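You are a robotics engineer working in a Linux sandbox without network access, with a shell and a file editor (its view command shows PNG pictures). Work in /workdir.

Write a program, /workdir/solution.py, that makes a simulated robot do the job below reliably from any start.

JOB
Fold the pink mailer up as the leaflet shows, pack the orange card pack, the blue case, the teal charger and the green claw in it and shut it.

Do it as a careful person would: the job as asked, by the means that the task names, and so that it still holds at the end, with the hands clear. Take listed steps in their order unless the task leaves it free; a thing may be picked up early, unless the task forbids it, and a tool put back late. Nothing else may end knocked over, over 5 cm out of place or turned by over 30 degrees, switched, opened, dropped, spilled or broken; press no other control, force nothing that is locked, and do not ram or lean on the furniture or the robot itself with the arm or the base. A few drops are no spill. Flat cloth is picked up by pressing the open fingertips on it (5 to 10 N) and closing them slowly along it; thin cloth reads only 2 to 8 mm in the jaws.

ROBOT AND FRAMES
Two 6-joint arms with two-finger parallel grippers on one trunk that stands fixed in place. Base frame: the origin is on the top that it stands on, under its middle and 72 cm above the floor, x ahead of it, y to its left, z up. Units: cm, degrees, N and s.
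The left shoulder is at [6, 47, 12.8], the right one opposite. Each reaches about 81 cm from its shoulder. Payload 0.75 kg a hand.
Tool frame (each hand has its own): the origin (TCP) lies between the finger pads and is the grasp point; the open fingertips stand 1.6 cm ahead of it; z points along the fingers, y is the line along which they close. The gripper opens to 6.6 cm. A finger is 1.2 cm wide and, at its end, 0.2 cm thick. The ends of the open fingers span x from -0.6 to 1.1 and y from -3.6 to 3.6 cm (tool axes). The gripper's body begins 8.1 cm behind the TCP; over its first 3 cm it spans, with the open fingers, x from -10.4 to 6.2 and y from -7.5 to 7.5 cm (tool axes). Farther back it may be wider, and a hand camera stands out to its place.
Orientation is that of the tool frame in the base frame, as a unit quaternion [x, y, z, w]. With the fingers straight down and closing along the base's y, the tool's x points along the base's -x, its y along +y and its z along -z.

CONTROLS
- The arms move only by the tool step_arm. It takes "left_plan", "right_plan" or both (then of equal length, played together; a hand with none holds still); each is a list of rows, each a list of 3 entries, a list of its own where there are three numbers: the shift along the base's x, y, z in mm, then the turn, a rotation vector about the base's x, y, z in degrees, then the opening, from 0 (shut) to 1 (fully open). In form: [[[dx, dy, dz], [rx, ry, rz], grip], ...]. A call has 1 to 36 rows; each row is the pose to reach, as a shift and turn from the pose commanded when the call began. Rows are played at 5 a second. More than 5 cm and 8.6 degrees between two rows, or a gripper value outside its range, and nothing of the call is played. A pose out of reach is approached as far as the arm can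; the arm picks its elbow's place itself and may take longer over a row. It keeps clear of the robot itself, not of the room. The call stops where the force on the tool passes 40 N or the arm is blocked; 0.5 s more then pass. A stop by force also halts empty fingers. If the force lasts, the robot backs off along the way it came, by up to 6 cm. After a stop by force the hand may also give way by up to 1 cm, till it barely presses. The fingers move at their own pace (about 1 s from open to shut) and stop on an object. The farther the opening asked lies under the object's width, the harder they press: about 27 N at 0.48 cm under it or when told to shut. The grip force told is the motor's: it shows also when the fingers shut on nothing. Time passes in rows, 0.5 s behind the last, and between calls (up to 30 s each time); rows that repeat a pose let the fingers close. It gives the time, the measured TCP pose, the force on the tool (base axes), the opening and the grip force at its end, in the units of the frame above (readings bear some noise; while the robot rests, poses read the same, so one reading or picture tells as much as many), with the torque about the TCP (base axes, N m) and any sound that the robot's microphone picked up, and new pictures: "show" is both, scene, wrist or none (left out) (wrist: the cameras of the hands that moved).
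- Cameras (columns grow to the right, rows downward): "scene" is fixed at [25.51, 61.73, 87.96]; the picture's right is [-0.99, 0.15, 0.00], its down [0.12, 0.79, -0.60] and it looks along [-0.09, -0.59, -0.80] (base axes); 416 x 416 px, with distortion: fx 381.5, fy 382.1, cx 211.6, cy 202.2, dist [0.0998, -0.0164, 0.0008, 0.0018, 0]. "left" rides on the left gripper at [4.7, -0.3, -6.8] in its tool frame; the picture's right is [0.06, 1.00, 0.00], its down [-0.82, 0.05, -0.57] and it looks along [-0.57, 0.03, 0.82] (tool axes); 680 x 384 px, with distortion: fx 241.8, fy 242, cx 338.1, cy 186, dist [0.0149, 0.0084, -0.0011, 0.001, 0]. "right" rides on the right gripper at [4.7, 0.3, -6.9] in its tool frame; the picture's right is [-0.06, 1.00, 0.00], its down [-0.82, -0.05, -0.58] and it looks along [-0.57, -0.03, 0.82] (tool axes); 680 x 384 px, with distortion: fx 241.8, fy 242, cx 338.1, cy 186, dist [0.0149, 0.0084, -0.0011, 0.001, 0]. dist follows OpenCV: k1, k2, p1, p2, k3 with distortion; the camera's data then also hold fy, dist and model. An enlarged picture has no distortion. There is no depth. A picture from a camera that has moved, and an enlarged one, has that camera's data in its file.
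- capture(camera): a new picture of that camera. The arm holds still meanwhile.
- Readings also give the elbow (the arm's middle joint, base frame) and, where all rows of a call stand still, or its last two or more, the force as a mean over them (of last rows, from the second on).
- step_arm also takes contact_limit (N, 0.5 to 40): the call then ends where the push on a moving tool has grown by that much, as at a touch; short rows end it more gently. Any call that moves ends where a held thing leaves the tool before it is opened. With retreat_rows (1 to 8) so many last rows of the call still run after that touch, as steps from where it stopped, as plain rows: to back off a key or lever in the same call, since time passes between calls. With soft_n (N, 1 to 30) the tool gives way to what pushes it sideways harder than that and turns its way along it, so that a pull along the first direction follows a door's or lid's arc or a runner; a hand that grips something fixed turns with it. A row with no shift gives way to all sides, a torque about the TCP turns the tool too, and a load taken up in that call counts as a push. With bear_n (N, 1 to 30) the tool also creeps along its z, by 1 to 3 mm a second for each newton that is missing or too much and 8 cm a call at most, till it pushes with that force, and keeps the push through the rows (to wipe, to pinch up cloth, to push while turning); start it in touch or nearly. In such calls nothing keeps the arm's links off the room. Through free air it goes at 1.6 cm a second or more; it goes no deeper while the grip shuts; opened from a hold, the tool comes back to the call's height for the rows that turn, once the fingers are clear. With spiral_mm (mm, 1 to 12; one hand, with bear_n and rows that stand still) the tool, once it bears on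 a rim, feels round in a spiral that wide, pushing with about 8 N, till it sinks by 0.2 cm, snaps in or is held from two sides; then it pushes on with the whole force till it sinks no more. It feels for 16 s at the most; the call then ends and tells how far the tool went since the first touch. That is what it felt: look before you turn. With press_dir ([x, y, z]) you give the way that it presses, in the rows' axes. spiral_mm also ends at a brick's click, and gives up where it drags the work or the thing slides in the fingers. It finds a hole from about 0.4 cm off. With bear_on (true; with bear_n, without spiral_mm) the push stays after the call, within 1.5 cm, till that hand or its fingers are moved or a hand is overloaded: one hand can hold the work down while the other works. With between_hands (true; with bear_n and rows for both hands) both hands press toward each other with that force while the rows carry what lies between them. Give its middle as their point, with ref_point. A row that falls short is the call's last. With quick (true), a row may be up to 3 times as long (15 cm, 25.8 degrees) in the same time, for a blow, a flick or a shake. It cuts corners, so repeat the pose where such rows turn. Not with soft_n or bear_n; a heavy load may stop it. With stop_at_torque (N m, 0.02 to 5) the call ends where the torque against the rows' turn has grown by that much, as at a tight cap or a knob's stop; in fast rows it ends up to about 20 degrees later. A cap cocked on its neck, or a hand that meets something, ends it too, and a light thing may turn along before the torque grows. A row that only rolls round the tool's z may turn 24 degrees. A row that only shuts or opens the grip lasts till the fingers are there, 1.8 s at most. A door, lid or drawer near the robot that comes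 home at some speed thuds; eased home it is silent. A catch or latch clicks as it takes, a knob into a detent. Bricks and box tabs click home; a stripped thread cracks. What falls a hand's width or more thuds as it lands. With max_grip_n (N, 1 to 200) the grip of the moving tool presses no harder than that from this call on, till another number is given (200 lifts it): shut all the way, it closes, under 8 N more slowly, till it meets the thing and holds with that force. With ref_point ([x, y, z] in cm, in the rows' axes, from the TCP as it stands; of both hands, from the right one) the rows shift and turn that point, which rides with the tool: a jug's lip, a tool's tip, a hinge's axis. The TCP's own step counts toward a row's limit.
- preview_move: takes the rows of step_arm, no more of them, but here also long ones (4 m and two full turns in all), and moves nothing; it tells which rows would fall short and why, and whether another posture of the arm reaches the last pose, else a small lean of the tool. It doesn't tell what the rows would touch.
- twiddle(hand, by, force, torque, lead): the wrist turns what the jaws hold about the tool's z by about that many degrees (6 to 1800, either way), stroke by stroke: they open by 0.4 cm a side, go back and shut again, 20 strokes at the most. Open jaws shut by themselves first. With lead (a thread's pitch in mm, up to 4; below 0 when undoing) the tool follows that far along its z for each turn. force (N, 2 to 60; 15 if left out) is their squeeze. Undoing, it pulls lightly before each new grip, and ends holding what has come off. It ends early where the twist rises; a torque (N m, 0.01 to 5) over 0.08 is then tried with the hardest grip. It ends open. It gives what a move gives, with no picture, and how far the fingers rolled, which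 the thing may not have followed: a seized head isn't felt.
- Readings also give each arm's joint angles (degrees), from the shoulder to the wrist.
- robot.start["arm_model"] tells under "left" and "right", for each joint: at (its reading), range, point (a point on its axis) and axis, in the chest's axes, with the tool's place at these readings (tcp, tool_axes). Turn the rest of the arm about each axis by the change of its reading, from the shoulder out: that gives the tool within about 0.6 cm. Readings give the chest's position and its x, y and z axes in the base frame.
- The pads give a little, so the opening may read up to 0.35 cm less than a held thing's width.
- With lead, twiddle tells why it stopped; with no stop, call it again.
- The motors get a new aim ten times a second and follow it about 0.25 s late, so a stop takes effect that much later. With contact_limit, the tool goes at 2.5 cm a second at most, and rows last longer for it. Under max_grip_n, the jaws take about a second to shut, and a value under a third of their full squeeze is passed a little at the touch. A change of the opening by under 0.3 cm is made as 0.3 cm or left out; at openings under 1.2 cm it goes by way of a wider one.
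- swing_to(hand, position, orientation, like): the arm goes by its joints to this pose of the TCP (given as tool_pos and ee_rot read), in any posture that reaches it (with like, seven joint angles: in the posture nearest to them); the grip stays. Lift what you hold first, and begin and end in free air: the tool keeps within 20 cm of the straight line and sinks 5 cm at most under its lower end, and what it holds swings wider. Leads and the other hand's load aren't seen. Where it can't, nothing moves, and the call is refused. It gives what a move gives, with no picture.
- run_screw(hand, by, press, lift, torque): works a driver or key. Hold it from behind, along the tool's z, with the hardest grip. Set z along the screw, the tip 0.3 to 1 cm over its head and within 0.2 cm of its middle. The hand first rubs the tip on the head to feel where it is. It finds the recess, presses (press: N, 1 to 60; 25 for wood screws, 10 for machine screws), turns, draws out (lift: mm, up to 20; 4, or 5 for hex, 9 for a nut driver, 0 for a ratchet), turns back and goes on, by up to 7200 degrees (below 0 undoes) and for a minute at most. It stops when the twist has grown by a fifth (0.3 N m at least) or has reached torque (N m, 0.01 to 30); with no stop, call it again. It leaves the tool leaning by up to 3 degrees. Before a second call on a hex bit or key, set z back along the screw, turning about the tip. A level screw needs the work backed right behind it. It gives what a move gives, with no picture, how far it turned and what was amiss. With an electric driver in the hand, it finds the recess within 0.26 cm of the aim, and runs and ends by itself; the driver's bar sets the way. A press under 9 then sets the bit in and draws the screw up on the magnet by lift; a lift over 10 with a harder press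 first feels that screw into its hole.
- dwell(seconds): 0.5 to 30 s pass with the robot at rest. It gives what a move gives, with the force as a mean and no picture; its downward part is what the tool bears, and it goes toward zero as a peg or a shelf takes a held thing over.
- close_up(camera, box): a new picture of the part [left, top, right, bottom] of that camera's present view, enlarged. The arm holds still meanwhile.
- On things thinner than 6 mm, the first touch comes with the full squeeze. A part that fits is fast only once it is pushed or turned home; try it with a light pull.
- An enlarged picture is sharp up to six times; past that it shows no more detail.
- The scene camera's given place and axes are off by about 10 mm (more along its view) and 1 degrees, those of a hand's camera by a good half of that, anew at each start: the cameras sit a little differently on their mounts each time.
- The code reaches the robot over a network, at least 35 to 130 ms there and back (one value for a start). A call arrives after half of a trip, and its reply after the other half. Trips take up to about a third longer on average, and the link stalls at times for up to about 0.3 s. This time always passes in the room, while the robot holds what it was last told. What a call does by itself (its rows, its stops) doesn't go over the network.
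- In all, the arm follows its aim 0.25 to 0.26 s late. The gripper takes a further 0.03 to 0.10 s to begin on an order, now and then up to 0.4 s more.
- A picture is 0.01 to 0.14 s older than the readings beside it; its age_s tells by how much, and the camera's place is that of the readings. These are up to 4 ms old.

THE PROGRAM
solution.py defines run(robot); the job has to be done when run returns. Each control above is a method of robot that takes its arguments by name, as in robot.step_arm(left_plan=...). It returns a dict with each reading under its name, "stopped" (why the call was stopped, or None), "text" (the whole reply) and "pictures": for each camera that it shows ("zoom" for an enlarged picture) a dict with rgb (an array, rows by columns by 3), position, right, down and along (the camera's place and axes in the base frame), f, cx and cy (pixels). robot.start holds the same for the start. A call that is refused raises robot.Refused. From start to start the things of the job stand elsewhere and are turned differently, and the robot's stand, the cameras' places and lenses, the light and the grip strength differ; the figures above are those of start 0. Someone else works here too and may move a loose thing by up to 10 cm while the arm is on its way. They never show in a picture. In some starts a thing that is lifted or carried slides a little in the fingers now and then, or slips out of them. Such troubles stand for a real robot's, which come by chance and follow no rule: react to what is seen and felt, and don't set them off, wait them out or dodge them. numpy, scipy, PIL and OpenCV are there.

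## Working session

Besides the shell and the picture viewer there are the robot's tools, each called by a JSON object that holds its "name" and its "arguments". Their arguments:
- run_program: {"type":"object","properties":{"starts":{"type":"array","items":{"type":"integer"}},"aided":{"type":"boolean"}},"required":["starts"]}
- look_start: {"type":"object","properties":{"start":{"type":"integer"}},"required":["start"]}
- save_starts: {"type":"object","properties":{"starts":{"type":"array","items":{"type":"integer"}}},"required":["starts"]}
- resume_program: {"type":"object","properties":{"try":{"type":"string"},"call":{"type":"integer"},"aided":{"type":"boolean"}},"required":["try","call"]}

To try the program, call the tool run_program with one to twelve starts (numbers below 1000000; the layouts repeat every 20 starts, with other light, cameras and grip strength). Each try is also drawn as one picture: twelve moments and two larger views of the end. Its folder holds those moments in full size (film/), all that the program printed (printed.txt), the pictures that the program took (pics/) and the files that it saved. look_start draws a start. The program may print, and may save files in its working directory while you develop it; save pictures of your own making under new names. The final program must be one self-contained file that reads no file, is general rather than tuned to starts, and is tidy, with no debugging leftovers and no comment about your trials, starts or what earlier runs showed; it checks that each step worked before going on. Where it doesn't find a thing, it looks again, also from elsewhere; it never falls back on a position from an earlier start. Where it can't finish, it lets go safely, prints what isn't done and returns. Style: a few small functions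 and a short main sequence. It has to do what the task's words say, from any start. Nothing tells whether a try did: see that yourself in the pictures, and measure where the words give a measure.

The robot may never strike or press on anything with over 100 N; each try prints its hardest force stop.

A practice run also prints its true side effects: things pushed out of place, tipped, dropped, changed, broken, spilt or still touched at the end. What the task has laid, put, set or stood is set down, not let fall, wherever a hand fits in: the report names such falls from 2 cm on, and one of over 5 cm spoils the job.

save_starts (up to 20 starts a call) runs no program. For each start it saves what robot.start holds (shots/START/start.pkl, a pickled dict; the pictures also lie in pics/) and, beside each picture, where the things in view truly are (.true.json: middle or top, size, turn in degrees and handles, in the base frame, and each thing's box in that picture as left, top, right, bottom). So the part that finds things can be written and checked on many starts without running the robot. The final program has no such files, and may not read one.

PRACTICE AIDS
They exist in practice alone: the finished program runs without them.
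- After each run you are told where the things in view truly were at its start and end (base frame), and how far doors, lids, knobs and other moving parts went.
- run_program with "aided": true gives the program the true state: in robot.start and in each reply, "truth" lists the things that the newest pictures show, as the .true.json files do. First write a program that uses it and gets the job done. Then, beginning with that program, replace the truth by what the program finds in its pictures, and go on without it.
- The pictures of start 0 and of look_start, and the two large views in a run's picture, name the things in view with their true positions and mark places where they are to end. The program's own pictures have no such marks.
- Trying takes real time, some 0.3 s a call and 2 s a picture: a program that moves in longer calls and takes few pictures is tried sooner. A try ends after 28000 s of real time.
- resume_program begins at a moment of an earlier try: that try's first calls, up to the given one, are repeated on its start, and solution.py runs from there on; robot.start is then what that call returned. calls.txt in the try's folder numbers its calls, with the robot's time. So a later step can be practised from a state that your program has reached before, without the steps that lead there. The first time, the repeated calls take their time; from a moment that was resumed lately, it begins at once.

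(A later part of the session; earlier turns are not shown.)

```bash
cd /workdir && cat src/d_cell.py src/e_plan.py
```

```text
# ---------------------------------------------------------------- the workplace

LENS_TO_TIP, SIGHT = np.array([-4.4, 0, 8.4]), unit([-.33, 0, 1])     # in the tool frame; the sight passes the fingers


class Cell:
    """The robot with what it knows of the things on the table."""

    def __init__(self, robot):
        self.robot, self.arms = robot, Arms(robot)
        self.mounts = {camera: np.zeros(6) for camera in (*HANDS, 'scene')}
        self.white = dict.fromkeys(self.mounts, 1)              # the colour in which each camera sees the table
        self.scene = View(robot.start['pictures']['scene'], 'scene', self.arms)
        self.box = None
        self.unsure, self.locked, self.packed = [], [], []      # creases being worked, creases that are fast, things in the mailer
        self.setbacks = []                                      # where the mailer lay when attempts at the present step failed
        self.furniture = ROUND_POLE
        self.board = self.table = None

    def set_board(self, x, y, yaw):
        """The board lies square to the table, which reaches past everything on it. The leaflet leans behind the pole, before a wall."""
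        self.board = np.array([x, y, (yaw + 90) % 180 - 90])
        middle, R = np.array([x, y, 0]), turn(self.board[2] * Z)
        plate = as_balls(table_grid((-15, -7), (15.1, 7.1), 1).reshape(-1, 3) @ R.T + middle - .3 * Z, 1)
        load = as_balls(table_grid((-12, -3), (12.1, 3.1), 2).reshape(-1, 3) @ R.T + middle + 1.7 * Z, 2.5)
        leaflet = as_balls([R @ [-11 - z / 3, y, z] for y in range(-27, 19, 3) for z in range(0, 43, 3)], 3)
        leaflet = leaflet[distance(leaflet * [1, 1, 0, 1], plate) > 1]
        standing = np.vstack([plate[:, :3], *SHOULDER.values()]) @ R[:, :2]
        wall = as_balls([R @ [min(standing[:, 0].min() - 14, -28) - 1e4, 0, 30]], 1e4)
        self.furniture = np.vstack([ROUND_POLE, wall, leaflet, plate, load])
        self.table = R[:, :2], standing.min(0) - 12, standing.max(0) + 5

    def inland(self, points):
        """How far the points lie from the table's edges."""
        axes, low, high = self.table
        return np.minimum(points @ axes - low, high - points @ axes).min(-1)

    def corrected(self, view):
        view.place = view.true_place(self.mounts[view.camera], self.arms.offset.get(view.camera))
        return view

    def picture(self, camera):
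        return self.corrected(View(self.robot.capture(camera=camera)['pictures'][camera], camera, self.arms, self.white[camera]))

    def close_up(self, points):
        """An enlarged picture of these points from the scene camera."""
        size = len(self.scene.pink)
        pixels = np.clip(self.corrected(self.scene).pixels(points), 0, size)
        side = int(np.clip(np.ptp(pixels, axis=0).max() + 16, size / 6, size))
        left, top = np.clip((pixels.min(0) + pixels.max(0) - side) / 2, 0, size - side).astype(int).tolist()
        reply = self.robot.close_up(camera='scene', box=[left, top, left + side, top + side])
        return self.corrected(View(reply['pictures']['zoom'], 'scene', self.arms))

    def obstacles(self, hand):
        return np.vstack([self.furniture, self.arms.balls(OTHER[hand])] + ([box_balls(self.box)] if self.box else []))

    def swing(self, hand, q, gap=OPEN, load=False):
        def room(track):
            balls = arm_balls(hand, track, max(gap, self.arms.aim[hand].gap))
            if load:
                tip, R = tip_of(hand, track)
                balls = np.hstack([balls] + [as_balls(tip + x * R[..., 0], 2)[:, None] for x in (-4, 0, 4)])
            return np.c_[distance(balls, obstacles), distance(balls[:, :19], BASES[hand]), balls[..., 2] - balls[..., 3], 2.5 + leeway(track) / 2].min(1)

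        obstacles = self.obstacles(hand)
        self.arms.play({hand: [Posture(row, gap) for row in route(hand, self.arms.aim[hand].q, q, room)]})

    def travel(self, hand, pose, load=False):
        self.swing(hand, joints_for(hand, pose.tip, pose.R), pose.gap, load)

    def park(self, *hands):
        for hand in hands:
            if abs(self.arms.aim[hand].q - PARKED[hand]).max() > .15:
                self.swing(hand, PARKED[hand])


@contextmanager
def optional(cell):
    """For a move that the job can do without."""
    try:
        yield
    except Failed:
        cell.arms.back_off()


def watch(cell, hand, target, reach=32, attempt=0):
    """Turn the hand's camera on the target from the arm's own side, and from elsewhere with each attempt."""
    toward = bearing_of(target - SHOULDER[hand])
    sides = np.roll([0, 35, -35], -attempt)
    R = np.array([pointing(toward + side, tilt) for side in sides for tilt in (18, 8, -4)])
    q = joints_for(hand, target + R @ (LENS_TO_TIP - reach * SIGHT), R)
    ease, q = leeway(q), np.clip(q, LOWEST, HIGHEST)
    room = distance(arm_balls(hand, q, OPEN), cell.obstacles(hand)).min(1)
    best = (np.minimum(room, 4) + np.clip(ease, -10, 4) / 10).argmax()
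    if room[best] < 2.5:
        cell.park(hand)
    elif abs(q[best] - cell.arms.aim[hand].q).max() > .08:
        cell.swing(hand, q[best])


def viewpoints(cell, hand, target, count):
    """Postures, as unlike each other as may be, from which the hand's camera looks at the target."""
    random = np.random.default_rng(1)
    R = turn(random.normal(0, 28, (1500, 3)) * [1, 1, 0]) @ turn(random.uniform(-180, 180, (1500, 1)) * Z) @ turn(180 * Y)
    eye = target + random.normal(0, 5, (1500, 3)) * [1, 1, 0] - R @ SIGHT * random.uniform(22, 32, (1500, 1))
    tip = eye + R @ LENS_TO_TIP
    q = joints_for(hand, tip, R)
    q = q[(leeway(q) > 12) & (abs(q[:, 3]) < 1.5) & (abs(q[:, 5]) < 2.3) & (tip[:, 2] > 11) & (R[:, 2, 2] < -.6)
          & (np.linalg.norm(tip - SHOULDER[hand], axis=1) > 16)]
    balls = arm_balls(hand, q, OPEN)
    q = q[(distance(balls, cell.obstacles(hand)).min(1) > 6) & (balls[:, :19, 0].min(1) > 8) & (balls[..., 2].min(1) > 10)]
    if len(q) < count:
        raise Failed(f'the {hand} hand cannot get a view of the mailer')
    chosen = [abs(q[:, 3:] - [0, 1, 0]).sum(1).argmin()]
    while len(chosen) < count:
        chosen.append(cdist(q * [2, 2, 2, 1, 1.5, .8], q[chosen] * [2, 2, 2, 1, 1.5, .8]).min(1).argmax())
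    return sorted(q[chosen], key=lambda angles: angles[5])


def table_colour(cell, views):
    """The colour, at a brightness of 1, that the table has round the flat blank."""
    around = (EDGE + 2.5 * EDGE_NORMAL)[RIM]
    around = placed(frames(cell.box), around, EDGE_PANEL[RIM])[panel_at(around) < 0]
    colours = np.vstack([sample(view.rgb, view.pixels(around)[None])[0] for view in views])
    colours = colours[colours[:, 1] > .7 * np.percentile(colours[:, 1], 90)]
    return np.median(colours / colours.mean(1, keepdims=True), 0)


def calibrate(cell):
    """Use the flat blank as a target to find the joints' offsets and the cameras' true places."""
    blank = box_balls(cell.box)[:, :3]
    middle = np.array([cell.box['x'], cell.box['y'], 0])
    views = [cell.close_up(blank)]
    for hand in HANDS:
        for q in viewpoints(cell, hand, middle, 9):
            with optional(cell):
                cell.swing(hand, q)
                cell.arms.reading = cell.robot.dwell(seconds=.5)
                views.append(cell.picture(hand))
        with optional(cell):
            cell.park(hand)
    for _ in range(2):
        fixes = [(view, fix) for view in views if (fix := locate_camera(cell.corrected(view), cell.box))]
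        cell.box, offsets, cell.mounts = calibration_from(fixes, cell.box)
        for hand in HANDS:
            cell.arms.set_offset(hand, offsets[hand])
    cell.white.update({hand: table_colour(cell, [view for view in views if view.camera == hand]) for hand in HANDS})
    return views


def survey(cell):
    """Find the blank and the board, then calibrate."""
    cell.park(RIGHT, LEFT)
    views = [cell.picture('scene')]
    for hand, x, y in (LEFT, 35, 15), (RIGHT, 25, -20), (LEFT, 25, 28), (RIGHT, 28, 0):
        if not (spot_blank(views) and spot_board(views)):
            watch(cell, hand, np.array([x, y, 0]))
            views.append(cell.picture(hand))
            cell.park(hand)
    cell.box, board = spot_blank(views), spot_board(views)
    if not (cell.box and board):
        raise Failed('the mailer or the board is nowhere to be seen')
    cell.set_board(*board)
    views += calibrate(cell)
    cell.set_board(*spot_board([cell.corrected(view) for view in views]) or board)


def outline_points(box, margin):
    points = box_balls(box)[:, :3]
    return np.vstack([points + margin * way for way in (X, Y, -X, -Y)])


def look(cell):
    """Bring the mailer's state up to date from all three cameras."""
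    middle = np.array([cell.box['x'], cell.box['y'], 3])
    worked = placed(frames(cell.box), FACE, FACE_PANEL)[carried_by(*cell.unsure or ['floor'])[FACE_PANEL]].mean(0)
    cell.arms.anchor()
    for attempt in range(3):
        for hand in sorted(HANDS, key=lambda hand: cell.arms.aimed(hand).tip[2]):
            with optional(cell):
                watch(cell, hand, (middle + worked) / 2, attempt=attempt)
        views = [cell.close_up(outline_points(cell.box, 4 + 5 * attempt)), *map(cell.picture, HANDS)]
        seen = see_mailer(views, cell.box, cell.unsure, [name for name in list(PANELS)[1:] if name not in cell.locked])
        if support(views, seen, carried_by('floor')) > 120:
            cell.box, cell.unsure = seen, []
            return
    raise Failed('the mailer cannot be made out')


def glance(cell):
    """Check with the scene camera that the mailer has stayed in its place."""
    views, whole = [cell.close_up(outline_points(cell.box, 4))], carried_by('floor')
    seen = see_mailer(views, cell.box, [], [])
    shift = abs(box_balls(seen) - box_balls(cell.box)).max()
    if shift > .6 and support(views, seen, whole) > max(support(views, cell.box, whole), 0) + 30:
        cell.box = seen
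        if shift > 3:
            raise Failed('the mailer has moved')


# ---------------------------------------------------------------- one hand holds, the other works

class Work(NamedTuple):
    paths: list                         # any one of them does the work; like the holds, they are in the mailer's frame
    holds: list = []                    # short paths, one of which the other hand takes first
    stages: list = []                   # the creases' angles on the way
    result: dict = {}                   # those that the work should leave
    held: dict = {}                     # those that the hold brings about
    hands: tuple = HANDS
    drawbacks: list = 0                 # added to the cost of each path
    spared: np.ndarray = POLE[1:]       # balls in the base frame that the lid has to keep off
    stroke: Callable = Arms.follow


Plan = namedtuple('Plan', 'cost way worker path hold')
Drag = namedtuple('Drag', 'count strain hold balls')

HOLD_FORCE, DRAG_FORCE = 12, 5


def place_of(box):
    return np.array([box['x'], box['y'], box['yaw']])


def at_place(place, pose):
    """A pose of the mailer's frame in the base frame, for one place of the mailer or many."""
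    R = turn(place[..., 2:] * Z)
    return pose._replace(tip=R @ pose.tip + place * [1, 1, 0], R=R @ pose.R, force=R @ pose.force)


def on_box(cell, path):
    return [at_place(place_of(cell.box), pose) for pose in path]


def shaped(box, changes=()):
    """The mailer in its own frame, with some creases at other angles."""
    return {**box, 'x': 0, 'y': 0, 'yaw': 0, 'tipped': 0, **dict(changes)}


def raised(*shapes):
    """Balls for the card that is off the table."""
    card = np.unique(np.vstack([box_balls(shape) for shape in shapes]).round(1), axis=0)
    return np.vstack([card[card[:, 2] > .6], [0, 0, -9, 0]])


def presses(*spots, brace=0 * Z):
    """Holds with the shut fingers on card that lies on the table, braced sideways with this force."""
    holds = []
    for (x, y), tilt, bearing, roll in product(spots, (10, 28, 44), range(0, 360, 30), (0, 90, -90)):
        tip, R = np.array([x, y, CARD + (.2 if roll else .6) * sin(tilt)]), pointing(bearing, tilt, roll)
        holds.append([Pose(tip + 7 * Z, R, 0), Pose(tip + .6 * Z, R, 0), Pose(tip, R, 0, step=SLOW), Pose(tip, R, 0, -.7 * HOLD_FORCE * Z),
                      Pose(tip, R, 0, brace - HOLD_FORCE * Z)])
    return holds


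def pinch(shape, name, spot, slant, flip):
    """A hold on a panel at a spot of the blank. At slant 0 the hand comes over the edge that faces the crease."""
    R, shift = frame_of(shape, name)
    y, z = flip * Z, -turn(slant * Z) @ PANELS[name].outward
    tip, R = R @ [*spot, CARD / 2] + shift, R @ np.transpose([np.cross(y, z), y, z])
    return [Pose(tip - 5 * R[:, 2], R, 4), Pose(tip, R, 4), Pose(tip, R, 0), Pose(tip, R, 0), Pose(tip, R, 0)]


def clear_places(cell, places, shapes, spared=POLE[1:]):
    """How much room the mailer has at each place, from the things around it and from falling off the table."""
    def least(chart, points):
        points = np.unique(np.vstack([np.round(points * [.7, .7, 0]) / .7, 0 * Z]), axis=0)
        return in_parts(lambda part: sample(chart, (points @ turn(part[:, 2:] * Z).swapaxes(1, 2) + part[:, None] - grid[0, 0])[..., :2]).min(1), places)

    def away(things):
        return distance(np.dstack([grid, grid[..., 2]]), things * [1, 1, 0, 1])

    grid = table_grid((-40, -80), (80, 80), 1.)
    outline = np.vstack([placed(frames(shape), EDGE[RIM], EDGE_PANEL[RIM]) for shape in shapes])
    weights = np.array([placed(frames(shape), FACE, FACE_PANEL).mean(0) for shape in shapes])
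    card, stands, others = raised(*shapes)[:, :3], np.vstack([POLE, *BASES.values()]), cell.furniture[len(ROUND_POLE):]
    return np.min([least(away(others[others[:, 2] < 4]), outline) + .5,
                   least(away(stands[stands[:, 2] < 4]), card[card[:, 2] < 10]) + 1,        # flat card passes under the robot's feet
                   least(away(stands[stands[:, 2] > 9]), card),
                   least(away(spared), card[card[:, 2] > 7]) + 1,
                   least(cell.inland(grid), np.c_[PANELS['floor'].outline, np.zeros(4)]) + 4,
                   least(cell.inland(grid), weights) - 3.5], 0)


class Ways:
    """The places of the mailer on a grid through its present one (which comes first), and the shortest free way to slide it to each."""
    STEP, SIZE, CORNER = np.array([2, 2, 10]), (22, 40, 36), np.array([0, -40, -180])
    MOVES = np.array(list(product((-1, 0, 1), repeat=3)))
    STRIDES = np.linalg.norm(MOVES * [2, 2, 3], axis=1) + 1e3 * ~MOVES.any(1)

    def __init__(self, cell):
        self.start = place_of(cell.box)
        self.places = (self.start - self.CORNER + np.argwhere(np.ones(self.SIZE)) * self.STEP) % (self.STEP * self.SIZE) + self.CORNER
        room = clear_places(cell, self.places, [shaped(cell.box)])
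        free = (room > np.minimum(1, room[0] - .6 + .1 * self.remoteness(self.start))) & (self.places - self.CORNER >= [2, 2, 0]).all(1)
        self.stuck = free & has_handle(cell.box)        # where no hand gets at the front wall
        for hold, hand in product(handles(cell.box) * has_handle(cell.box), HANDS):
            self.stuck[self.stuck] = ~holdable(cell, hand, hold, self.places[self.stuck], 1)[0]
        toll = np.where(free, np.maximum(0, 3 - room) ** 2 + 60 * self.stuck, np.inf).reshape(self.SIZE)
        self.length = np.full(self.SIZE, np.inf)
        self.length[0, 0, 0] = 0
        for _ in range(50):
            self.length = np.minimum(self.length, toll + grey_erosion(self.length, structure=-self.STRIDES.reshape(3, 3, 3), mode='wrap'))

    def remoteness(self, place):
        return np.linalg.norm(((self.places - place + 180) % 360 - 180) * [1, 1, .3], axis=1)

    def to(self, index):
        trail = [np.array(np.unravel_index(index, self.SIZE))]
        while (trail[0] % self.SIZE).any():
            near = trail[0] + self.MOVES
            trail.insert(0, near[(self.length[tuple((near % self.SIZE).T)] + self.STRIDES).argmin()])
        shares = np.linspace(0, len(trail) - 1, max(2 * len(trail) - 1, 9 * (index > 0)))
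        way = np.transpose([np.interp(shares, range(len(trail)), part) for part in (trail - trail[0]).T]) * self.STEP + self.start
        return gaussian_filter1d(np.pad(way, ((4, 4), (0, 0)), 'reflect', reflect_type='odd'), 2, axis=0, truncate=2)[4:-4]


def awkwardness(q):
    return np.maximum(0, 1 - leeway(q) / 25) ** 2 + np.maximum(0, abs(q[..., 3]) - 1.4) ** 2 + 2 * np.maximum(0, abs(q[..., 2] - 1.7) - .6)


def strain(cell, hand, poses, places):
    """For each place of the mailer, how awkward the poses are for this arm; infinite where it cannot take them."""
    cost, left, before = np.zeros(len(places)), np.arange(len(places)), None
    for pose in poses:
        there = at_place(places[left], pose)
        q = joints_for(hand, there.tip, there.R)
        fine = (leeway(q) > 2) & ((pose.force[2] > -1.9 or pose.tip[2] > 3) | (cell.inland(there.tip) > 3.5))
        if before is not None:
            fine &= abs(q - before).max(1) < 2
        cost[left] = np.where(fine, np.maximum(cost[left], awkwardness(q) + .04 * max(0, -pose.force[2]) * (1 + pose.R[2, 2])), np.inf)
        left, before = left[fine], q[fine]
    return cost


def ends(path):
    return path[:1] + path[-1:]


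def swept(path):
    return np.array([hand_balls(*pose[:3]) for pose in path])


def arms_room(cell, place, worker, path, hold, card):
    """How far both arms keep off the room, each other and (behind the hands) the mailer."""
    card = np.c_[card[:, :3] @ turn(place[2] * Z).T + place * [1, 1, 0], card[:, 3]]
    arms = []
    for hand, poses in [(worker, path[::2] + path[-1:])] + [(OTHER[worker], ends(hold))] * bool(hold):
        poses = [at_place(place, pose) for pose in poses]
        q = joints_for(hand, np.array([p.tip for p in poses]), np.array([p.R for p in poses]))
        balls = arm_balls(hand, q, max(p.gap for p in poses))
        yield distance(balls[:, :19], BASES[hand]).min()
        yield distance(balls[:, 8:], np.vstack([cell.furniture, BASES[OTHER[hand]]])).min()
        yield distance(balls[:, :8], cell.furniture).min() + .7
        yield distance(balls[:, 19:], card).min()
        arms.append(balls.reshape(-1, 4))
    if hold:
        yield distance(*arms).min()


def choose(cell, work, reluctance):
    """Where the mailer should lie for this work, and which hand takes which path and hold. After a setback it tries other ways."""
    def whim(count):
        return len(cell.setbacks) * random.uniform(0, .15, count)

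    random = np.random.default_rng(len(cell.setbacks))
    shapes = [shaped(cell.box)] + [shaped(cell.box, work.held | stage) for stage in [{}, *work.stages]]
    card, still = raised(*shapes), box_balls(shapes[1])
    still = still[np.ptp([box_balls(shaped(shape)) for shape in shapes[1:]], axis=0).max(1) < .01]
    holds = [hold for hold in work.holds
             if (distance(swept(hold[-1:])[:, 8:], raised(shapes[-1])) if hold[0].gap else distance(swept(hold[-1:]), card)).min() > .5]
    ways = Ways(cell)
    length, room = ways.length.ravel(), clear_places(cell, ways.places, shapes, work.spared) + .3 * len(cell.setbacks)
    room[0] += 1.2
    effort = (reluctance * (length > 0) + (.3 * (ways.places[:, 2] != ways.places[0, 2]) + .025 * length) * (.2 if has_handle(cell.box) else 1)
              + .1 * np.maximum(0, 4 - room) + sum(.3 * np.maximum(0, 1 - ways.remoteness(place) / 12) for place in cell.setbacks))
    usable = np.flatnonzero((room > 2) & (effort < np.inf) & ((ways.places[:, 0] > 7) | (length == 0)))
    scrape = [np.interp(distance(swept(path)[:, 8:], still).min(), [-.3, 1], [.5, 0], left=np.inf) for path in work.paths]
    if work.holds:
        apart = [distance(swept([hold[-1] for hold in holds]), np.vstack(swept(path))).min(1) for path in work.paths if holds]
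    else:
        holds, apart = [[]], np.full((len(work.paths), 1), 9)
    options = []
    for worker in work.hands:
        costs = np.array([effort[usable] + strain(cell, worker, path, ways.places[usable]) + cost
                          for path, cost in zip(work.paths, scrape + whim(len(scrape)) + work.drawbacks)])
        best = np.argsort(costs.min(0))[:900]
        holding = np.array([strain(cell, OTHER[worker], ends(hold), ways.places[usable[best]]) for hold in holds]) + whim((len(holds), 1))
        for path, cost, gaps in zip(work.paths, costs[:, best], apart):
            total = cost + holding + np.where(gaps > 1, .1 * np.maximum(0, 4 - gaps), np.inf)[:, None]
            options += [(total[h, p], usable[best[p]], worker, path, holds[h]) for p, h in enumerate(total.argmin(0)) if total[h, p] < np.inf]
    for cost, index, *how in sorted(options, key=lambda option: option[0])[:800]:
        if all(gap > (1.3 if index else .7) for gap in arms_room(cell, ways.places[index], *how, card)):
            return Plan(cost, ways.to(index), *how)
    raise Failed('no place on the table suits this step')


def difficulty(cell, work):
    with suppress(Failed):
        return choose(cell, work, .4).cost
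    return np.inf


def has_handle(box):
    return bool(box['front'] > 60)


def handles(box):
    return [bearing_down(hold, 5) for hold in holding_front(box, (-3, 3, -6, 6), box['front'] + 3)]


def holdable(cell, hand, hold, places, margin=0):
    """For each place of the mailer, whether the hand can keep this hold there, and its posture."""
    q = joints_for(hand, *(pose := at_place(places, hold[-1]))[:2])
    fine = (leeway(q) > 6 + 6 * margin) & ((cell.inland(pose.tip) > 3.5) | (hold[0].gap > 0))
    if fine.any():
        balls, places = arm_balls(hand, q[fine], 0), places[fine]
        local = np.dstack([(balls[..., :3] - places[:, None] * [1, 1, 0]) @ turn(places[:, 2:] * Z), balls[..., 3]])
        fine[fine] = np.c_[distance(balls, cell.furniture) - 1.5 - margin, distance(balls[:, :19], BASES[hand]) - margin,
                           distance(local[:, 8:], raised(shaped(cell.box))) - .6].min(1) > 0
    return fine, q


def drag(cell, hand, holds, way):
    """The hold with which this hand takes the mailer through most places of the way."""
    options = []
    for hold in holds:
        fine, q = holdable(cell, hand, hold, way)
        effort = (awkwardness(q) * fine.cumprod()).max() + 1 + hold[-1].R[2, 2]
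        options.append((fine.cumprod().sum(), effort, hold, q))
    *best, q = max(options, key=lambda option: option[0] / 2 - option[1])
    return Drag(*best, arm_balls(hand, q, 0))


def best_drag(cell, way):
    """The part of the way for the next slide, and the holds. Until the front wall gives a handle, it takes both hands to turn the blank."""
    options = []
    if has_handle(cell.box):
        groups = [handles(cell.box)]
    else:
        groups = [presses(spot) for spot in [(x, 0) for x in range(-21, 22, 7)] + [(-5, 20), (5, 20)]]
        for left, right in product(*([drag(cell, hand, holds, way) for holds in groups] for hand in HANDS)):
            apart = [distance(a, b).min() > 2 for a, b in zip(left.balls, right.balls)]
            count, span = min(left.count, right.count, np.cumprod(apart).sum()), np.linalg.norm(left.hold[0].tip - right.hold[0].tip)
            if count > 3 and span > 13 and np.ptp(way[:, 2]) > 3:
                options.append((count / 2 - left.strain - right.strain - 30 / span, way[:count], {LEFT: left.hold, RIGHT: right.hold}))
        way = way * [1, 1, 0] + way[0] * Z
    options = options or [(one.count / 2 - one.strain - np.linalg.norm(one.hold[-1].tip) / 8, way[:one.count], {hand: one.hold})
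                          for hand, holds in product(HANDS, groups) if (one := drag(cell, hand, holds, way)).count > 2]
    if not options:
        raise Failed('neither hand can slide the mailer')
    return max(options, key=lambda option: option[0])[1:]


def take_hold(cell, hand, hold):
    path = on_box(cell, hold)
    cell.travel(hand, path[0])
    cell.arms.follow(hand, path[1:])
    if hold[0].gap > hold[-1].gap and cell.arms.pose(hand).gap < .06:
        raise Failed('the fingers missed the card')


def letting_go(hold):
    first, last = ends(hold)
    away = -6 * last.R[:, 2] if first.gap else first.tip - last.tip
    return [Pose(last.tip, last.R, last.gap), Pose(last.tip, last.R, first.gap), Pose(last.tip + away, last.R, first.gap)]


def slide(cell, way):
    """Slide the mailer along a way, as far as one hold allows."""
    way, holds = best_drag(cell, way)
    cell.park(*HANDS)
    paths = {}
    for hand, hold in holds.items():
        take_hold(cell, hand, hold)
        poses = [at_place(place, hold[-1]) for place in way]
        paths[hand] = [b if hold[0].gap else b._replace(force=b.force + DRAG_FORCE * unit(b.tip - a.tip), step=SLOW) for a, b in zip(poses, poses[1:])]
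    try:
        cell.arms.move(paths)
    finally:
        tip, R, *_ = cell.arms.pose(hand)
        cell.box.update(zip(('x', 'y', 'yaw'), way[np.argmin([np.linalg.norm(p.tip - tip) + 9 * np.linalg.norm(p.R - R) for p in poses])]))
    cell.arms.move({hand: [at_place(way[-1], pose) for pose in letting_go(hold)] for hand, hold in holds.items()})
    look(cell)


def set_upright(cell):
    """Press down a side that is still flat."""
    holds = presses(*[(x * side, 1) for side in SIDE if cell.box['outer' + SIDE[side]] < cell.box['outer' + SIDE[-side]] + 7 for x in (15, 20)])
    drags = {hand: drag(cell, hand, holds, place_of(cell.box)[None]) for hand in HANDS}
    hand = max(HANDS, key=lambda hand: 9 * drags[hand].count - drags[hand].strain)
    cell.park(OTHER[hand])
    take_hold(cell, hand, drags[hand].hold + letting_go(drags[hand].hold))
    cell.box['tipped'] = 0
    look(cell)


def arrange(cell, work):
    """Bring the mailer to a place that suits the work."""
    for reluctance in .4, .8, 1.2, 2, 3, 5, 9, 9:
        if cell.box['tipped'] > 10:
            set_upright(cell)
        elif len((plan := choose(cell, work, reluctance)).way) > 1:
            slide(cell, plan.way)
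        else:
            return plan
    raise Failed('the mailer does not slide to where it is needed')


def perform(cell, work):
    plan = arrange(cell, work)
    holder, release = OTHER[plan.worker], []
    cell.park(plan.worker if plan.hold else holder)
    cell.unsure = [name for name in work.held | work.result if not name.startswith(('top', 'inner'))]
    if plan.hold:
        release = on_box(cell, letting_go(plan.hold))
        take_hold(cell, holder, plan.hold)
        cell.box.update(work.held)
    glance(cell)
    path = on_box(cell, plan.path)
    cell.travel(plan.worker, path[0])
    work.stroke(cell.arms, plan.worker, path[1:])
    cell.box.update(work.result)
    cell.arms.follow(holder, release)
    look(cell)
```

```bash
cd /workdir && cat src/f_fold.py src/h_job.py
```

```text
# ---------------------------------------------------------------- the folds

END = {name: END_X if 'inner' in name else float((panel.outline @ panel.outward[:2]).max()) for name, panel in PANELS.items()}
SETTING_TIME = 9        # seconds for which a crease is held; it then springs back to about 0.6 of that angle
CREASE_TORQUE = .9      # N cm for each cm of crease
OVERFOLD = 150         # leaves a crease square
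TIPPED = 13             # tipped over its back edge by this much, the mailer has its sides off the table
ROLLS = 0, -90, 90

# Flaps that have to be pried off the table: where along the crease, how hard the finger butts them,
# spots in line with that push at which the blank is held, and more spots for the fold.
Flap = namedtuple('Flap', 'offset push spots more_spots')
FLAPS = {'front': Flap(2.5, 12, [(2.5, -1), (2.5, 2)], [(-3, 2), (7, 2)]),
         **{'back ear' + n: Flap(9.2, 10, [(2 * s, 9.2), (-3 * s, 9.2)], [(-5 * s, 1), (-5 * s, 17)]) for s, n in SIDE.items()}}


class Crease:
    """Polar coordinates round a panel's crease, at an offset along it. Angle 0 is the panel unfolded."""

    def __init__(self, shape, name, offset=0):
        panel = PANELS[name]
        R, shift = frame_of(shape, panel.parent)
        axis = abs(np.cross(panel.outward, Z))
        self.out, self.up = R @ panel.outward, R @ Z
        self.point = R @ (panel.crease + offset * axis) + shift
        self.length = END[name] - panel.crease @ panel.outward
        self.torque = CREASE_TORQUE * np.ptp(panel.outline @ axis[:2])
        self.edge = self.at(self.length, shape[name])

    def way(self, angle):
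        return cos(angle) * self.out + sin(angle) * self.up

    def at(self, radius, angle):
        """A point on the outside of the panel."""
        return self.point + radius * self.way(angle) + CARD / 2 * self.way(angle - 90)

    def polar(self, point):
        out, up = (point - self.point) @ self.out, (point - self.point) @ self.up
        return np.hypot(out, up), np.degrees(np.arctan2(up, out))

    def resistance(self, radius, angle):
        return self.torque / radius * self.way(angle + 90)

    def tool(self, angle, flip, swing=0):
        """Axes of a hand that comes from this angle; the finger `flip` is ahead of the other as the panel folds."""
        y, z = flip * self.way(angle + 90), -self.way(angle)
        return turn(swing * self.up) @ np.transpose([np.cross(y, z), y, z])


def side_of(name):
    return 1 if name.endswith('+') else -1


def finger(which, point, R, gap=OPEN, **how):
    """The pose that puts the end of one finger (1 or -1 along the tool's y) at the point."""
    return Pose(point - which * R[:, 1] * gap / 2, R, gap, **how)


def arc(*corners):
    """Small steps from one (radius, angle) to the next."""
    return [point for a, b in zip(corners, corners[1:]) for point in np.linspace(a, b, 2 + int(abs(a[1] - b[1]) / 14))[1:]]


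def pry_up(box, flap, attempt):
    """The lower finger butts the flat flap and lifts it by friction. It stays ajar, so the second time the finger goes under."""
    offset, push, spots, _ = FLAPS[flap]
    crease, paths, push = Crease(shaped(box, {flap: 0}), flap, offset), [], push + 1.5 * min(attempt, 3)
    edge, out, length = crease.edge, crease.out, crease.length
    for flip, steep in product(FLIPS, (42, 49, 56)):
        R = crease.tool(steep, flip)
        corner = .18 * cos(steep) * Z

        def butt(depth, force):
            return ([finger(-flip, edge + 1.6 * out + 3 * Z, R), finger(-flip, edge + .7 * out + .7 * Z, R)]
                    + [finger(-flip, edge + corner + ahead * out, R, force=-down * Z - inward * out, step=CREEP)
                       for ahead, down, inward in ((.5, 4, 0), (-.15, 4, 4), (-depth, 4, force), (-depth, 1, force), (-depth, 1, force))])

        path = butt(.15, push)
        path += [finger(-flip, crease.at(length - .15, a) + corner, R, step=.25,
                        force=crease.resistance(6, a) * min(1, a / 14) - push * crease.way(a)) for a in (4, 14, 28, 26, 26, 26)]
        path += [finger(-flip, crease.at(length + 1, 26), R)] + butt(.8, 5)
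        paths.append(path + raising(crease, length - 1.2, -flip, R))
    return Work(paths, presses(*spots, brace=3.5 * out), [{flap: 30}, {flap: 60}], {flap: 23},
                drawbacks=[0, .05, .5] * 2)        # a steep finger tends to slip off


def raising(crease, radius, which, R):
    """Poses in which a finger that is under a flap turns it half up and leaves it."""
    return ([finger(which, crease.at(r, a) + .1 * Z, R, force=crease.resistance(r, a)) for r, a in arc((radius, 0), (radius, 100 / radius), (radius, 58))]
            + [finger(which, crease.at(crease.length + 2.5, 58 - 150 / crease.length), R)])


def tip_and_lift(arms, hand, path):
    """The hand that holds the front wall tips the mailer over its back edge while the other's finger goes under the side."""
    down = arms.aimed(OTHER[hand])
    backward = down.R[:, 1] * np.sign(down.R[:, 1] @ (path[0].tip - down.tip))
    edge, tipping = (down.tip + 2 * WALL_Y * backward) * [1, 1, 0], turn(TIPPED * np.cross(Z, backward))
    level = down._replace(force=0 * Z, step=SLOW)
    arms.follow(OTHER[hand], [level, level._replace(tip=edge + tipping @ (down.tip - edge), R=tipping @ down.R)])
    arms.follow(hand, path[:2])
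    arms.follow(OTHER[hand], [level, down])
    arms.follow(hand, path[2:])


def lift_side(box, name, attempt):
    crease, paths = Crease(shaped(box), name, -4), []
    crease.length = END_X - OUTER_X
    for flip, steep in product(FLIPS, (42, 49, 56)):
        R = crease.tool(steep, flip)
        path = [finger(-flip, crease.at(crease.length + out, 0) + up * Z, R, step=SLOW) for out, up in ((2, 4), (1.2, .5), (-1.4, .5))]
        paths.append(path + raising(crease, crease.length - 1.9, -flip, R))
    return Work(paths, [bearing_down(hold, 9) for hold in holding_front(box, (-3, 3), 90)],
                [{'tipped': TIPPED}, {name: 30}, {name: 60}], {name: 17}, drawbacks=[0, .05, .2] * 2, stroke=tip_and_lift)


def entry(crease, edge, overlap, R):
    """Poses that bring the shut fingers in behind a free edge, and the radius and angle at which they end."""
    radius, angle = crease.polar(edge)
    angle = max(angle - 200 / radius, 35 / radius)
    return [Pose(crease.at(radius + beyond, angle), R, 0) for beyond in (4, -overlap)], (radius - overlap, angle)


def fold_flap(box, flap, attempt):
    """Push a lifted flap over from behind."""
    offset, _, spots, more_spots = FLAPS[flap]
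    crease, paths, overfold = Crease(shaped(box), flap, offset), [], OVERFOLD + 2 * attempt
    for roll, swing in product(ROLLS, (0, -25, 25, -50, 50)):
        def tool(angle):
            return pointing(bearing_of(-crease.out) + swing, np.interp(angle, [100, 130], [38, 25]) + abs(swing) / 5, roll)

        path, start = entry(crease, crease.edge, crease.length - 5, tool(0))
        path += [Pose(crease.at(r, a), tool(a), 0, crease.resistance(r, a)) for r, a in arc(start, (5, 128))]
        path += [Pose(crease.at(5, overfold), tool(overfold), 0, 6 * crease.resistance(5, overfold), CREEP, SETTING_TIME)]
        paths.append(path + [Pose(crease.at(r, a), tool(a), 0) for r, a in ((5, 120), (5.5, 85), (9, 55))])
    splayed = {'front ear' + n: -18 for n in SIDE.values() if flap == 'front'}
    return Work(paths, presses(spots[1], *more_spots), [{flap: angle} for angle in (45, 90, 120, overfold)], {flap: 89} | splayed)


def pulling_up(box, side, angle, leans, force):
    """Paths on which a hand takes a back ear and turns the back wall up by it, bearing down with this force."""
    paths = []
    for lean, flip in product(leans, FLIPS):
        def grip(wall):
            shape = shaped(box, {'back': wall, 'back ear' + SIDE[side]: 90})
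            return pinch(shape, 'back ear' + SIDE[side], (14 * side, 9.8), side * (angle - lean), flip)

        paths.append(grip(box['back']) + [grip(wall)[-1]._replace(force=-force * Z, step=SLOW) for wall in np.linspace(box['back'], angle, 6)])
    return paths


def raise_back(box, name, attempt):
    """The higher the wall comes to rest, the less the lid's weight can tip the mailer."""
    paths, drawbacks = [], []
    for side, angle in product(SIDE, (90, 80)):
        for path in pulling_up(box, side, angle, (12, 25, 40, 55), 5):
            half = path[-4]._replace(force=0 * Z)
            paths.append(path + [path[-1]._replace(pause=SETTING_TIME), half, half._replace(gap=4), Pose(half.tip - 6 * half.R[:, 2], half.R, 4)])
            drawbacks.append((90 - angle) / 25)
    return Work(paths, presses((-6, -1), (6, -1)), [{name: angle} for angle in range(10, 91, 16)], {name: HALF_UP}, drawbacks=drawbacks)


def bearing_down(path, force=HOLD_FORCE):
    return path + [path[-1]._replace(force=-force * Z)]


def holding_back(box, side):
    return pulling_up(box, side, 90, (15, 28, 40), 10)


def sweeps(crease, start, overfold, tilts):
    """Paths on which the shut fingers sweep a panel round its upright crease."""
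    paths, radius = [], crease.length - 1.4
    for tilt, roll in product(tilts, ROLLS):
        def pose(r, angle, **how):
            R = pointing(bearing_of(-crease.way(np.clip(angle - 40, -25, 40))), tilt, roll)
            return Pose(crease.at(r, angle) + .3 * crease.way(angle - 90), R, 0, **how)

        path = [pose(radius + 4.5, start - 28), pose(radius, start - 28)]
        path += [pose(r, a, force=crease.resistance(r, a)) for r, a in arc((radius, start - 28), (radius, overfold - 12))]
        path += [pose(radius, overfold, force=6 * crease.way(overfold + 90), step=SLOW, pause=SETTING_TIME)]
        paths.append(path + [pose(radius, 115), pose(radius, 80), pose(radius + 3, 45)])
    return paths


def holding_front(box, offsets, angle):
    """Holds on the front wall that bring it to this angle."""
    return [pinch(shaped(box), 'front', (x, -10.3), slant, flip) + pinch(shaped(box, {'front': angle}), 'front', (x, -10.3), slant, flip)[-1:]
            for x, slant, flip in product(offsets, (0, -20, 20, -40, 40), FLIPS)]


def fold_front_ear(box, name, attempt):
    side, overfold = side_of(name), OVERFOLD - 3 + 3 * attempt
    crease = Crease(shaped(box, {'front': 89}), name, -9.6)
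    return Work(sweeps(crease, box[name], overfold, (25, 42)), [bearing_down(hold) for hold in holding_front(box, [-5.5 * side], 90)],
                [{name: angle} for angle in (45, 90, 120, overfold)], {name: 89})


def locking(side, R):
    """The poses in which a rolled side is squeezed, pressed from above and left."""
    foot, rim = (Pose(np.array([x * side, -1, z]), R, 0, step=SLOW) for x, z in ((EAR_X, 1.9), (10.25, 6.6)))
    return [foot, rim, Pose(rim.tip - 4 * R[:, 2], R, 0)]


def roll_and_lock(arms, hand, path):
    """After the roll, squeeze the side flat, bear down on it till its tabs click into their slots, and press them home."""
    def here(force=0, **how):
        return [foot._replace(tip=np.r_[foot.tip[:2], arms.pose(hand).tip[2]], force=force * Z, **how)] * 5

    (*roll, foot, rim, away), clicks = path, arms.clicks + 2
    arms.follow(hand, roll)
    for squeeze in 200, 200, 10, 200:
        arms.follow(hand, here(2, squeeze=squeeze))
        if arms.pose(hand).gap > 2.3:
            raise Failed('the inner wall has caught on something')
        push = 11
        for ease in squeeze, squeeze, squeeze, 8, 5:
            if arms.clicks < clicks and arms.pose(hand).gap < 1.1 and arms.pose(hand).tip[2] > 1:
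                arms.follow(hand, here(-push, squeeze=ease))
                push += min(5, 31 - np.linalg.norm(arms.reading[hand + '_wrist_force']))
        arms.follow(hand, here()[:1] + here(gap=2.4) + [foot._replace(gap=2.4)])
        if arms.clicks >= clicks:
            break
    arms.follow(hand, [Pose(rim.tip + Z, rim.R, gap) for gap in (2.4, 0)] + [rim._replace(force=-f * Z) for f in (0, 4, 8, *[12] * 5, 0)] + [away])


def roll_side(box, side):
    """The leading finger stands the side up and rolls its inner wall over the ears while the other comes to lie outside the outer wall.
    It begins close to the wall's top, so that the outer of the two creases there gives way first."""
    outer, top, inner = (name + SIDE[side] for name in ('outer', 'top', 'inner'))
    shape, paths, bend = shaped(box), [], box[top] + box[inner]
    foot, head = Crease(shape, outer, -1), Crease(shaped(box, {outer: 91}), top, -1)
    for flip, lean in product(FLIPS, (0, 12, 24)):
        def pose(angle):
            slant, radius = np.interp(angle, [90, 150, 165, 180], [-38, 6, 6, 0]), np.interp(angle, [25, 55, 100, 150, 180], [1.6, 2.2, 2.2, 4.8, 4.3])
            point = head.at(radius, angle) + head.length * head.way(min(angle, 90))
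            gap = ((point - head.point) @ head.up + np.interp(angle, [60, 120], [1.4, CARD])) / cos(slant)
            return finger(flip, point, turn(-side * lean * head.up) @ head.tool(slant, flip), min(gap, OPEN),
                          force=head.resistance(radius + 1, angle) * (angle < 150), step=SLOW)

        if bend < 50:
            path, start = entry(foot, Crease(shape, inner, -1).edge, 1.7, pose(0).R)
            path += [Pose(foot.at(r, a), pose(0).R, 0) for r, a in arc(start, foot.polar(head.at(2.4, bend)))]
        else:       # it has been rolled and has sprung open
            way = [(10, box[outer] - 6), *arc((8, box[outer] - 10), (5.5, box[outer] - 10), (5.5, 91))]
            path = [finger(-flip, foot.at(r, a), pose(0).R, 4.5) for r, a in way]
        path += [pose(angle) for angle in np.r_[np.arange(min(bend + 10, 90), 175, 10), 180]]
        paths.append(path + locking(side, path[-1].R))
    stages = [{outer: 60}, {outer: 90}, {outer: 90, top: 50}] + [{outer: 90, top: 90, inner: angle} for angle in (0, 45, 90)]
    if is_rolled(box, -side):
        return Work(paths, presses((-3 * side, 0), (-5.5 * side, 0)), stages, stages[-1], stroke=roll_and_lock)
    return Work(paths, holding_back(box, -side), stages, stages[-1], {'back': 91}, stroke=roll_and_lock)


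def is_rolled(box, side):
    return box['outer' + SIDE[side]] > 80 and box['top' + SIDE[side]] + box['inner' + SIDE[side]] > 140


def lock_again(side):
    """For a side that is rolled, but whose tabs are not home."""
    paths = [locking(side, pointing(90, tilt, roll)) for tilt, roll in product((12, 24, 36), (0, 180))]
    return Work([[Pose(path[0].tip - away * path[0].R[:, 2], path[0].R, 4) for away in (9, 0)] + path for path in paths],
                result={'outer' + SIDE[side]: 90}, stroke=roll_and_lock)


def fold_wing(box, name, attempt):
    side, overfold = side_of(name), OVERFOLD + 2 * attempt
    holds = [bearing_down(pinch(shaped(box), 'tuck', (x * side, 28), slant * side, flip), 4)
             for x, slant in [(7, 0), (7, 20), (7, 40)] + [(3, 0), (3, -25)] * (attempt > 0) for flip in FLIPS]
    return Work(sweeps(Crease(shaped(box), name, 21), box[name], overfold, (42, 58, 74)), holds,
                [{name: angle} for angle in (45, 90, 120, overfold)], {name: 90})


def backstops(box):
    """Holds with the open fingers behind the back wall."""
    spot = Crease(shaped(box), 'back').at(5, box['back'])
    return [[Pose(spot + (away + .6 * cos(tilt)) * Y, pointing(-90, tilt, roll), OPEN, step=SLOW) for away in (3, 0)]
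            for tilt, roll in product((35, 48, 60), (0, 180))]


def fold_tuck(box, name, attempt):
    """Take the tuck and turn it. It is left well short of square: its spring will keep the lid shut."""
    paths, overfold = [], 108
    for slant, flip in product((0, -20, 20), FLIPS):
        def grip(angle):
            return pinch(shaped(box, {'tuck': angle}), 'tuck', (0, 28.3), slant, flip)

        path = grip(box['tuck']) + [grip(angle)[-1] for angle in np.linspace(box['tuck'], overfold, 8)]
        path += [path[-1]._replace(pause=SETTING_TIME)] + [grip(share * overfold)[-1] for share in (.85, .7, .57)]
        paths.append(path + grip(.57 * overfold)[1::-1])
    return Work(paths, backstops(box), [{name: 50}, {name: overfold}], {name: 60})


def shut_lid(box, name, attempt):
    """One finger bends the tuck in and steers it behind the front wall; then the other presses the lid down."""
    def stage(rise, tuck):
        return {'lid': 180 - box['back'] - rise, 'tuck': tuck}

    def spots(rise, tuck):
        crease = Crease(shaped(box, stage(rise, tuck)), 'tuck')
        return crease.at(3.7, tuck), crease.at(-3, 0)

    rise, paths = 180 - box['back'] - box['lid'], []
    corners = [(min(rise, r), tuck) for r, tuck in ((rise, box['tuck']), (61, 88), (44, 112), (30, 111), (19, 106))]
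    way = [step for a, b in zip(corners, corners[1:]) for step in np.linspace(a, b, 4)[:-1]] + corners[-1:]
    for flip, lean in product(FLIPS, (0, -20, 20)):
        def steer(on_tuck, on_lid):
            _, ahead, up = on_lid - on_tuck
            R = pointing(90, max(0, np.degrees(np.arctan2(up, ahead))), 90 * flip) @ turn(lean * Y)
            return finger(-flip, on_tuck, R, np.hypot(ahead, up), force=3 * unit([0, WALL_Y, WALL_Y] - on_lid), step=SLOW)

        path = [steer(*spots(*step)) for step in way if rise > 20]
        R = pointing(90, 10, 90 * flip) @ turn(lean * Y)
        path += [finger(flip, spots(min(r, rise), 90)[1], R, force=-3 * Z, step=SLOW) for r in (18, 12, 6, 0)]
        path += [finger(flip, spots(-1.5, 90)[1], R, force=-9 * Z, pause=SETTING_TIME), finger(flip, spots(0, 90)[1] + 6 * Z, R, step=SLOW)]
        paths.append([Pose(path[0].tip + 3 * Z, *path[0][1:3]), path[0]._replace(force=0 * Z)] + path[1:])
    return Work(paths, backstops(box), [stage(*step) for step in way[::2]] + [stage(0, 85)], stage(0, 89))


# ---------------------------------------------------------------- the job

def see_to(cell, step, is_done, act, tries=8):
    """Act until the step is seen to be done; after a mishap, let go and look first."""
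    before, cell.setbacks = cell.setbacks, []
    while not is_done() and len(cell.setbacks) < tries:
        try:
            act()
        except Failed as failure:
            print(f'{step}: {failure}')
            cell.arms.back_off()
            look(cell)
        cell.setbacks.append(place_of(cell.box))
    cell.setbacks = before
    if not is_done():
        raise Failed(f'{step} did not work')


def fold(cell, make_work, name, least):
    see_to(cell, f'folding the {name}', lambda: cell.box[name] > least, lambda: perform(cell, make_work(cell.box, name, len(cell.setbacks))))


def easier_first(cell, make_work):
    """The two sides, beginning with the one whose work is easier from where the mailer lies."""
    return sorted(SIDE, key=lambda side: difficulty(cell, make_work(side)))


def fold_walls(cell):
    """The back wall is turned up by an ear, so its ears are creased while it still lies flat."""
    fold(cell, pry_up, 'front', 16)
    fold(cell, fold_flap, 'front', 83)
    for side in easier_first(cell, lambda side: pry_up(cell.box, 'back ear' + SIDE[side], 0)):
        fold(cell, pry_up, 'back ear' + SIDE[side], 16)
        fold(cell, fold_flap, 'back ear' + SIDE[side], 80)
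    fold(cell, raise_back, 'back', 22)
    for side in easier_first(cell, lambda side: fold_front_ear(cell.box, 'front ear' + SIDE[side], 0)):
        fold(cell, fold_front_ear, 'front ear' + SIDE[side], 78)


def lock_side(cell, side):
    """Each of its two tabs clicks as it goes home."""
    def act():
        fold(cell, lift_side, 'outer' + SIDE[side], 10)
        perform(cell, lock_again(side) if is_rolled(cell.box, side) else roll_side(cell.box, side))

    clicks = cell.arms.clicks + 2
    try:
        see_to(cell, 'locking a side', lambda: cell.arms.clicks >= clicks, act)
    except Failed:
        if not is_rolled(cell.box, side):
            raise
        print('A side stays rolled, but its tabs were not heard to click.')
    cell.locked += [name + SIDE[side] for name in ('outer', 'top', 'inner', 'front ear', 'back ear')]
    cell.box.update(dict.fromkeys(cell.locked, 90))


def pack_and_make_room(cell, name):
    see_to(cell, f'packing the {name}', lambda: name in cell.packed, lambda: pack(cell, name))
    if THINGS[name].spread:
        done = []
        see_to(cell, 'making room', lambda: done, lambda: done.append(perform(cell, making_room(*THINGS[name].spread))))


def close_mailer(cell):
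    for side in easier_first(cell, lambda side: fold_wing(cell.box, 'wing' + SIDE[side], 0)):
        fold(cell, fold_wing, 'wing' + SIDE[side], 84)
    fold(cell, fold_tuck, 'tuck', 45)
    fold(cell, shut_lid, 'lid', 177 - cell.box['back'])


def run(robot):
    cell, to_do = Cell(robot), ['fold the mailer', *(f'pack the {name}' for name in THINGS), 'shut the mailer']
    try:
        survey(cell)
        fold_walls(cell)
        for side in easier_first(cell, lambda side: roll_side(cell.box | {'outer' + SIDE[side]: 15}, side)):
            lock_side(cell, side)
        to_do.pop(0)
        for name in THINGS:
            pack_and_make_room(cell, name)
            to_do.pop(0)
        close_mailer(cell)
    except Failed as failure:
        print(f'Stopped: {failure}. Not done: {", ".join(to_do)}.')
        cell.arms.back_off()
    for hand in HANDS:
        with suppress(Failed):
            cell.park(hand)
```

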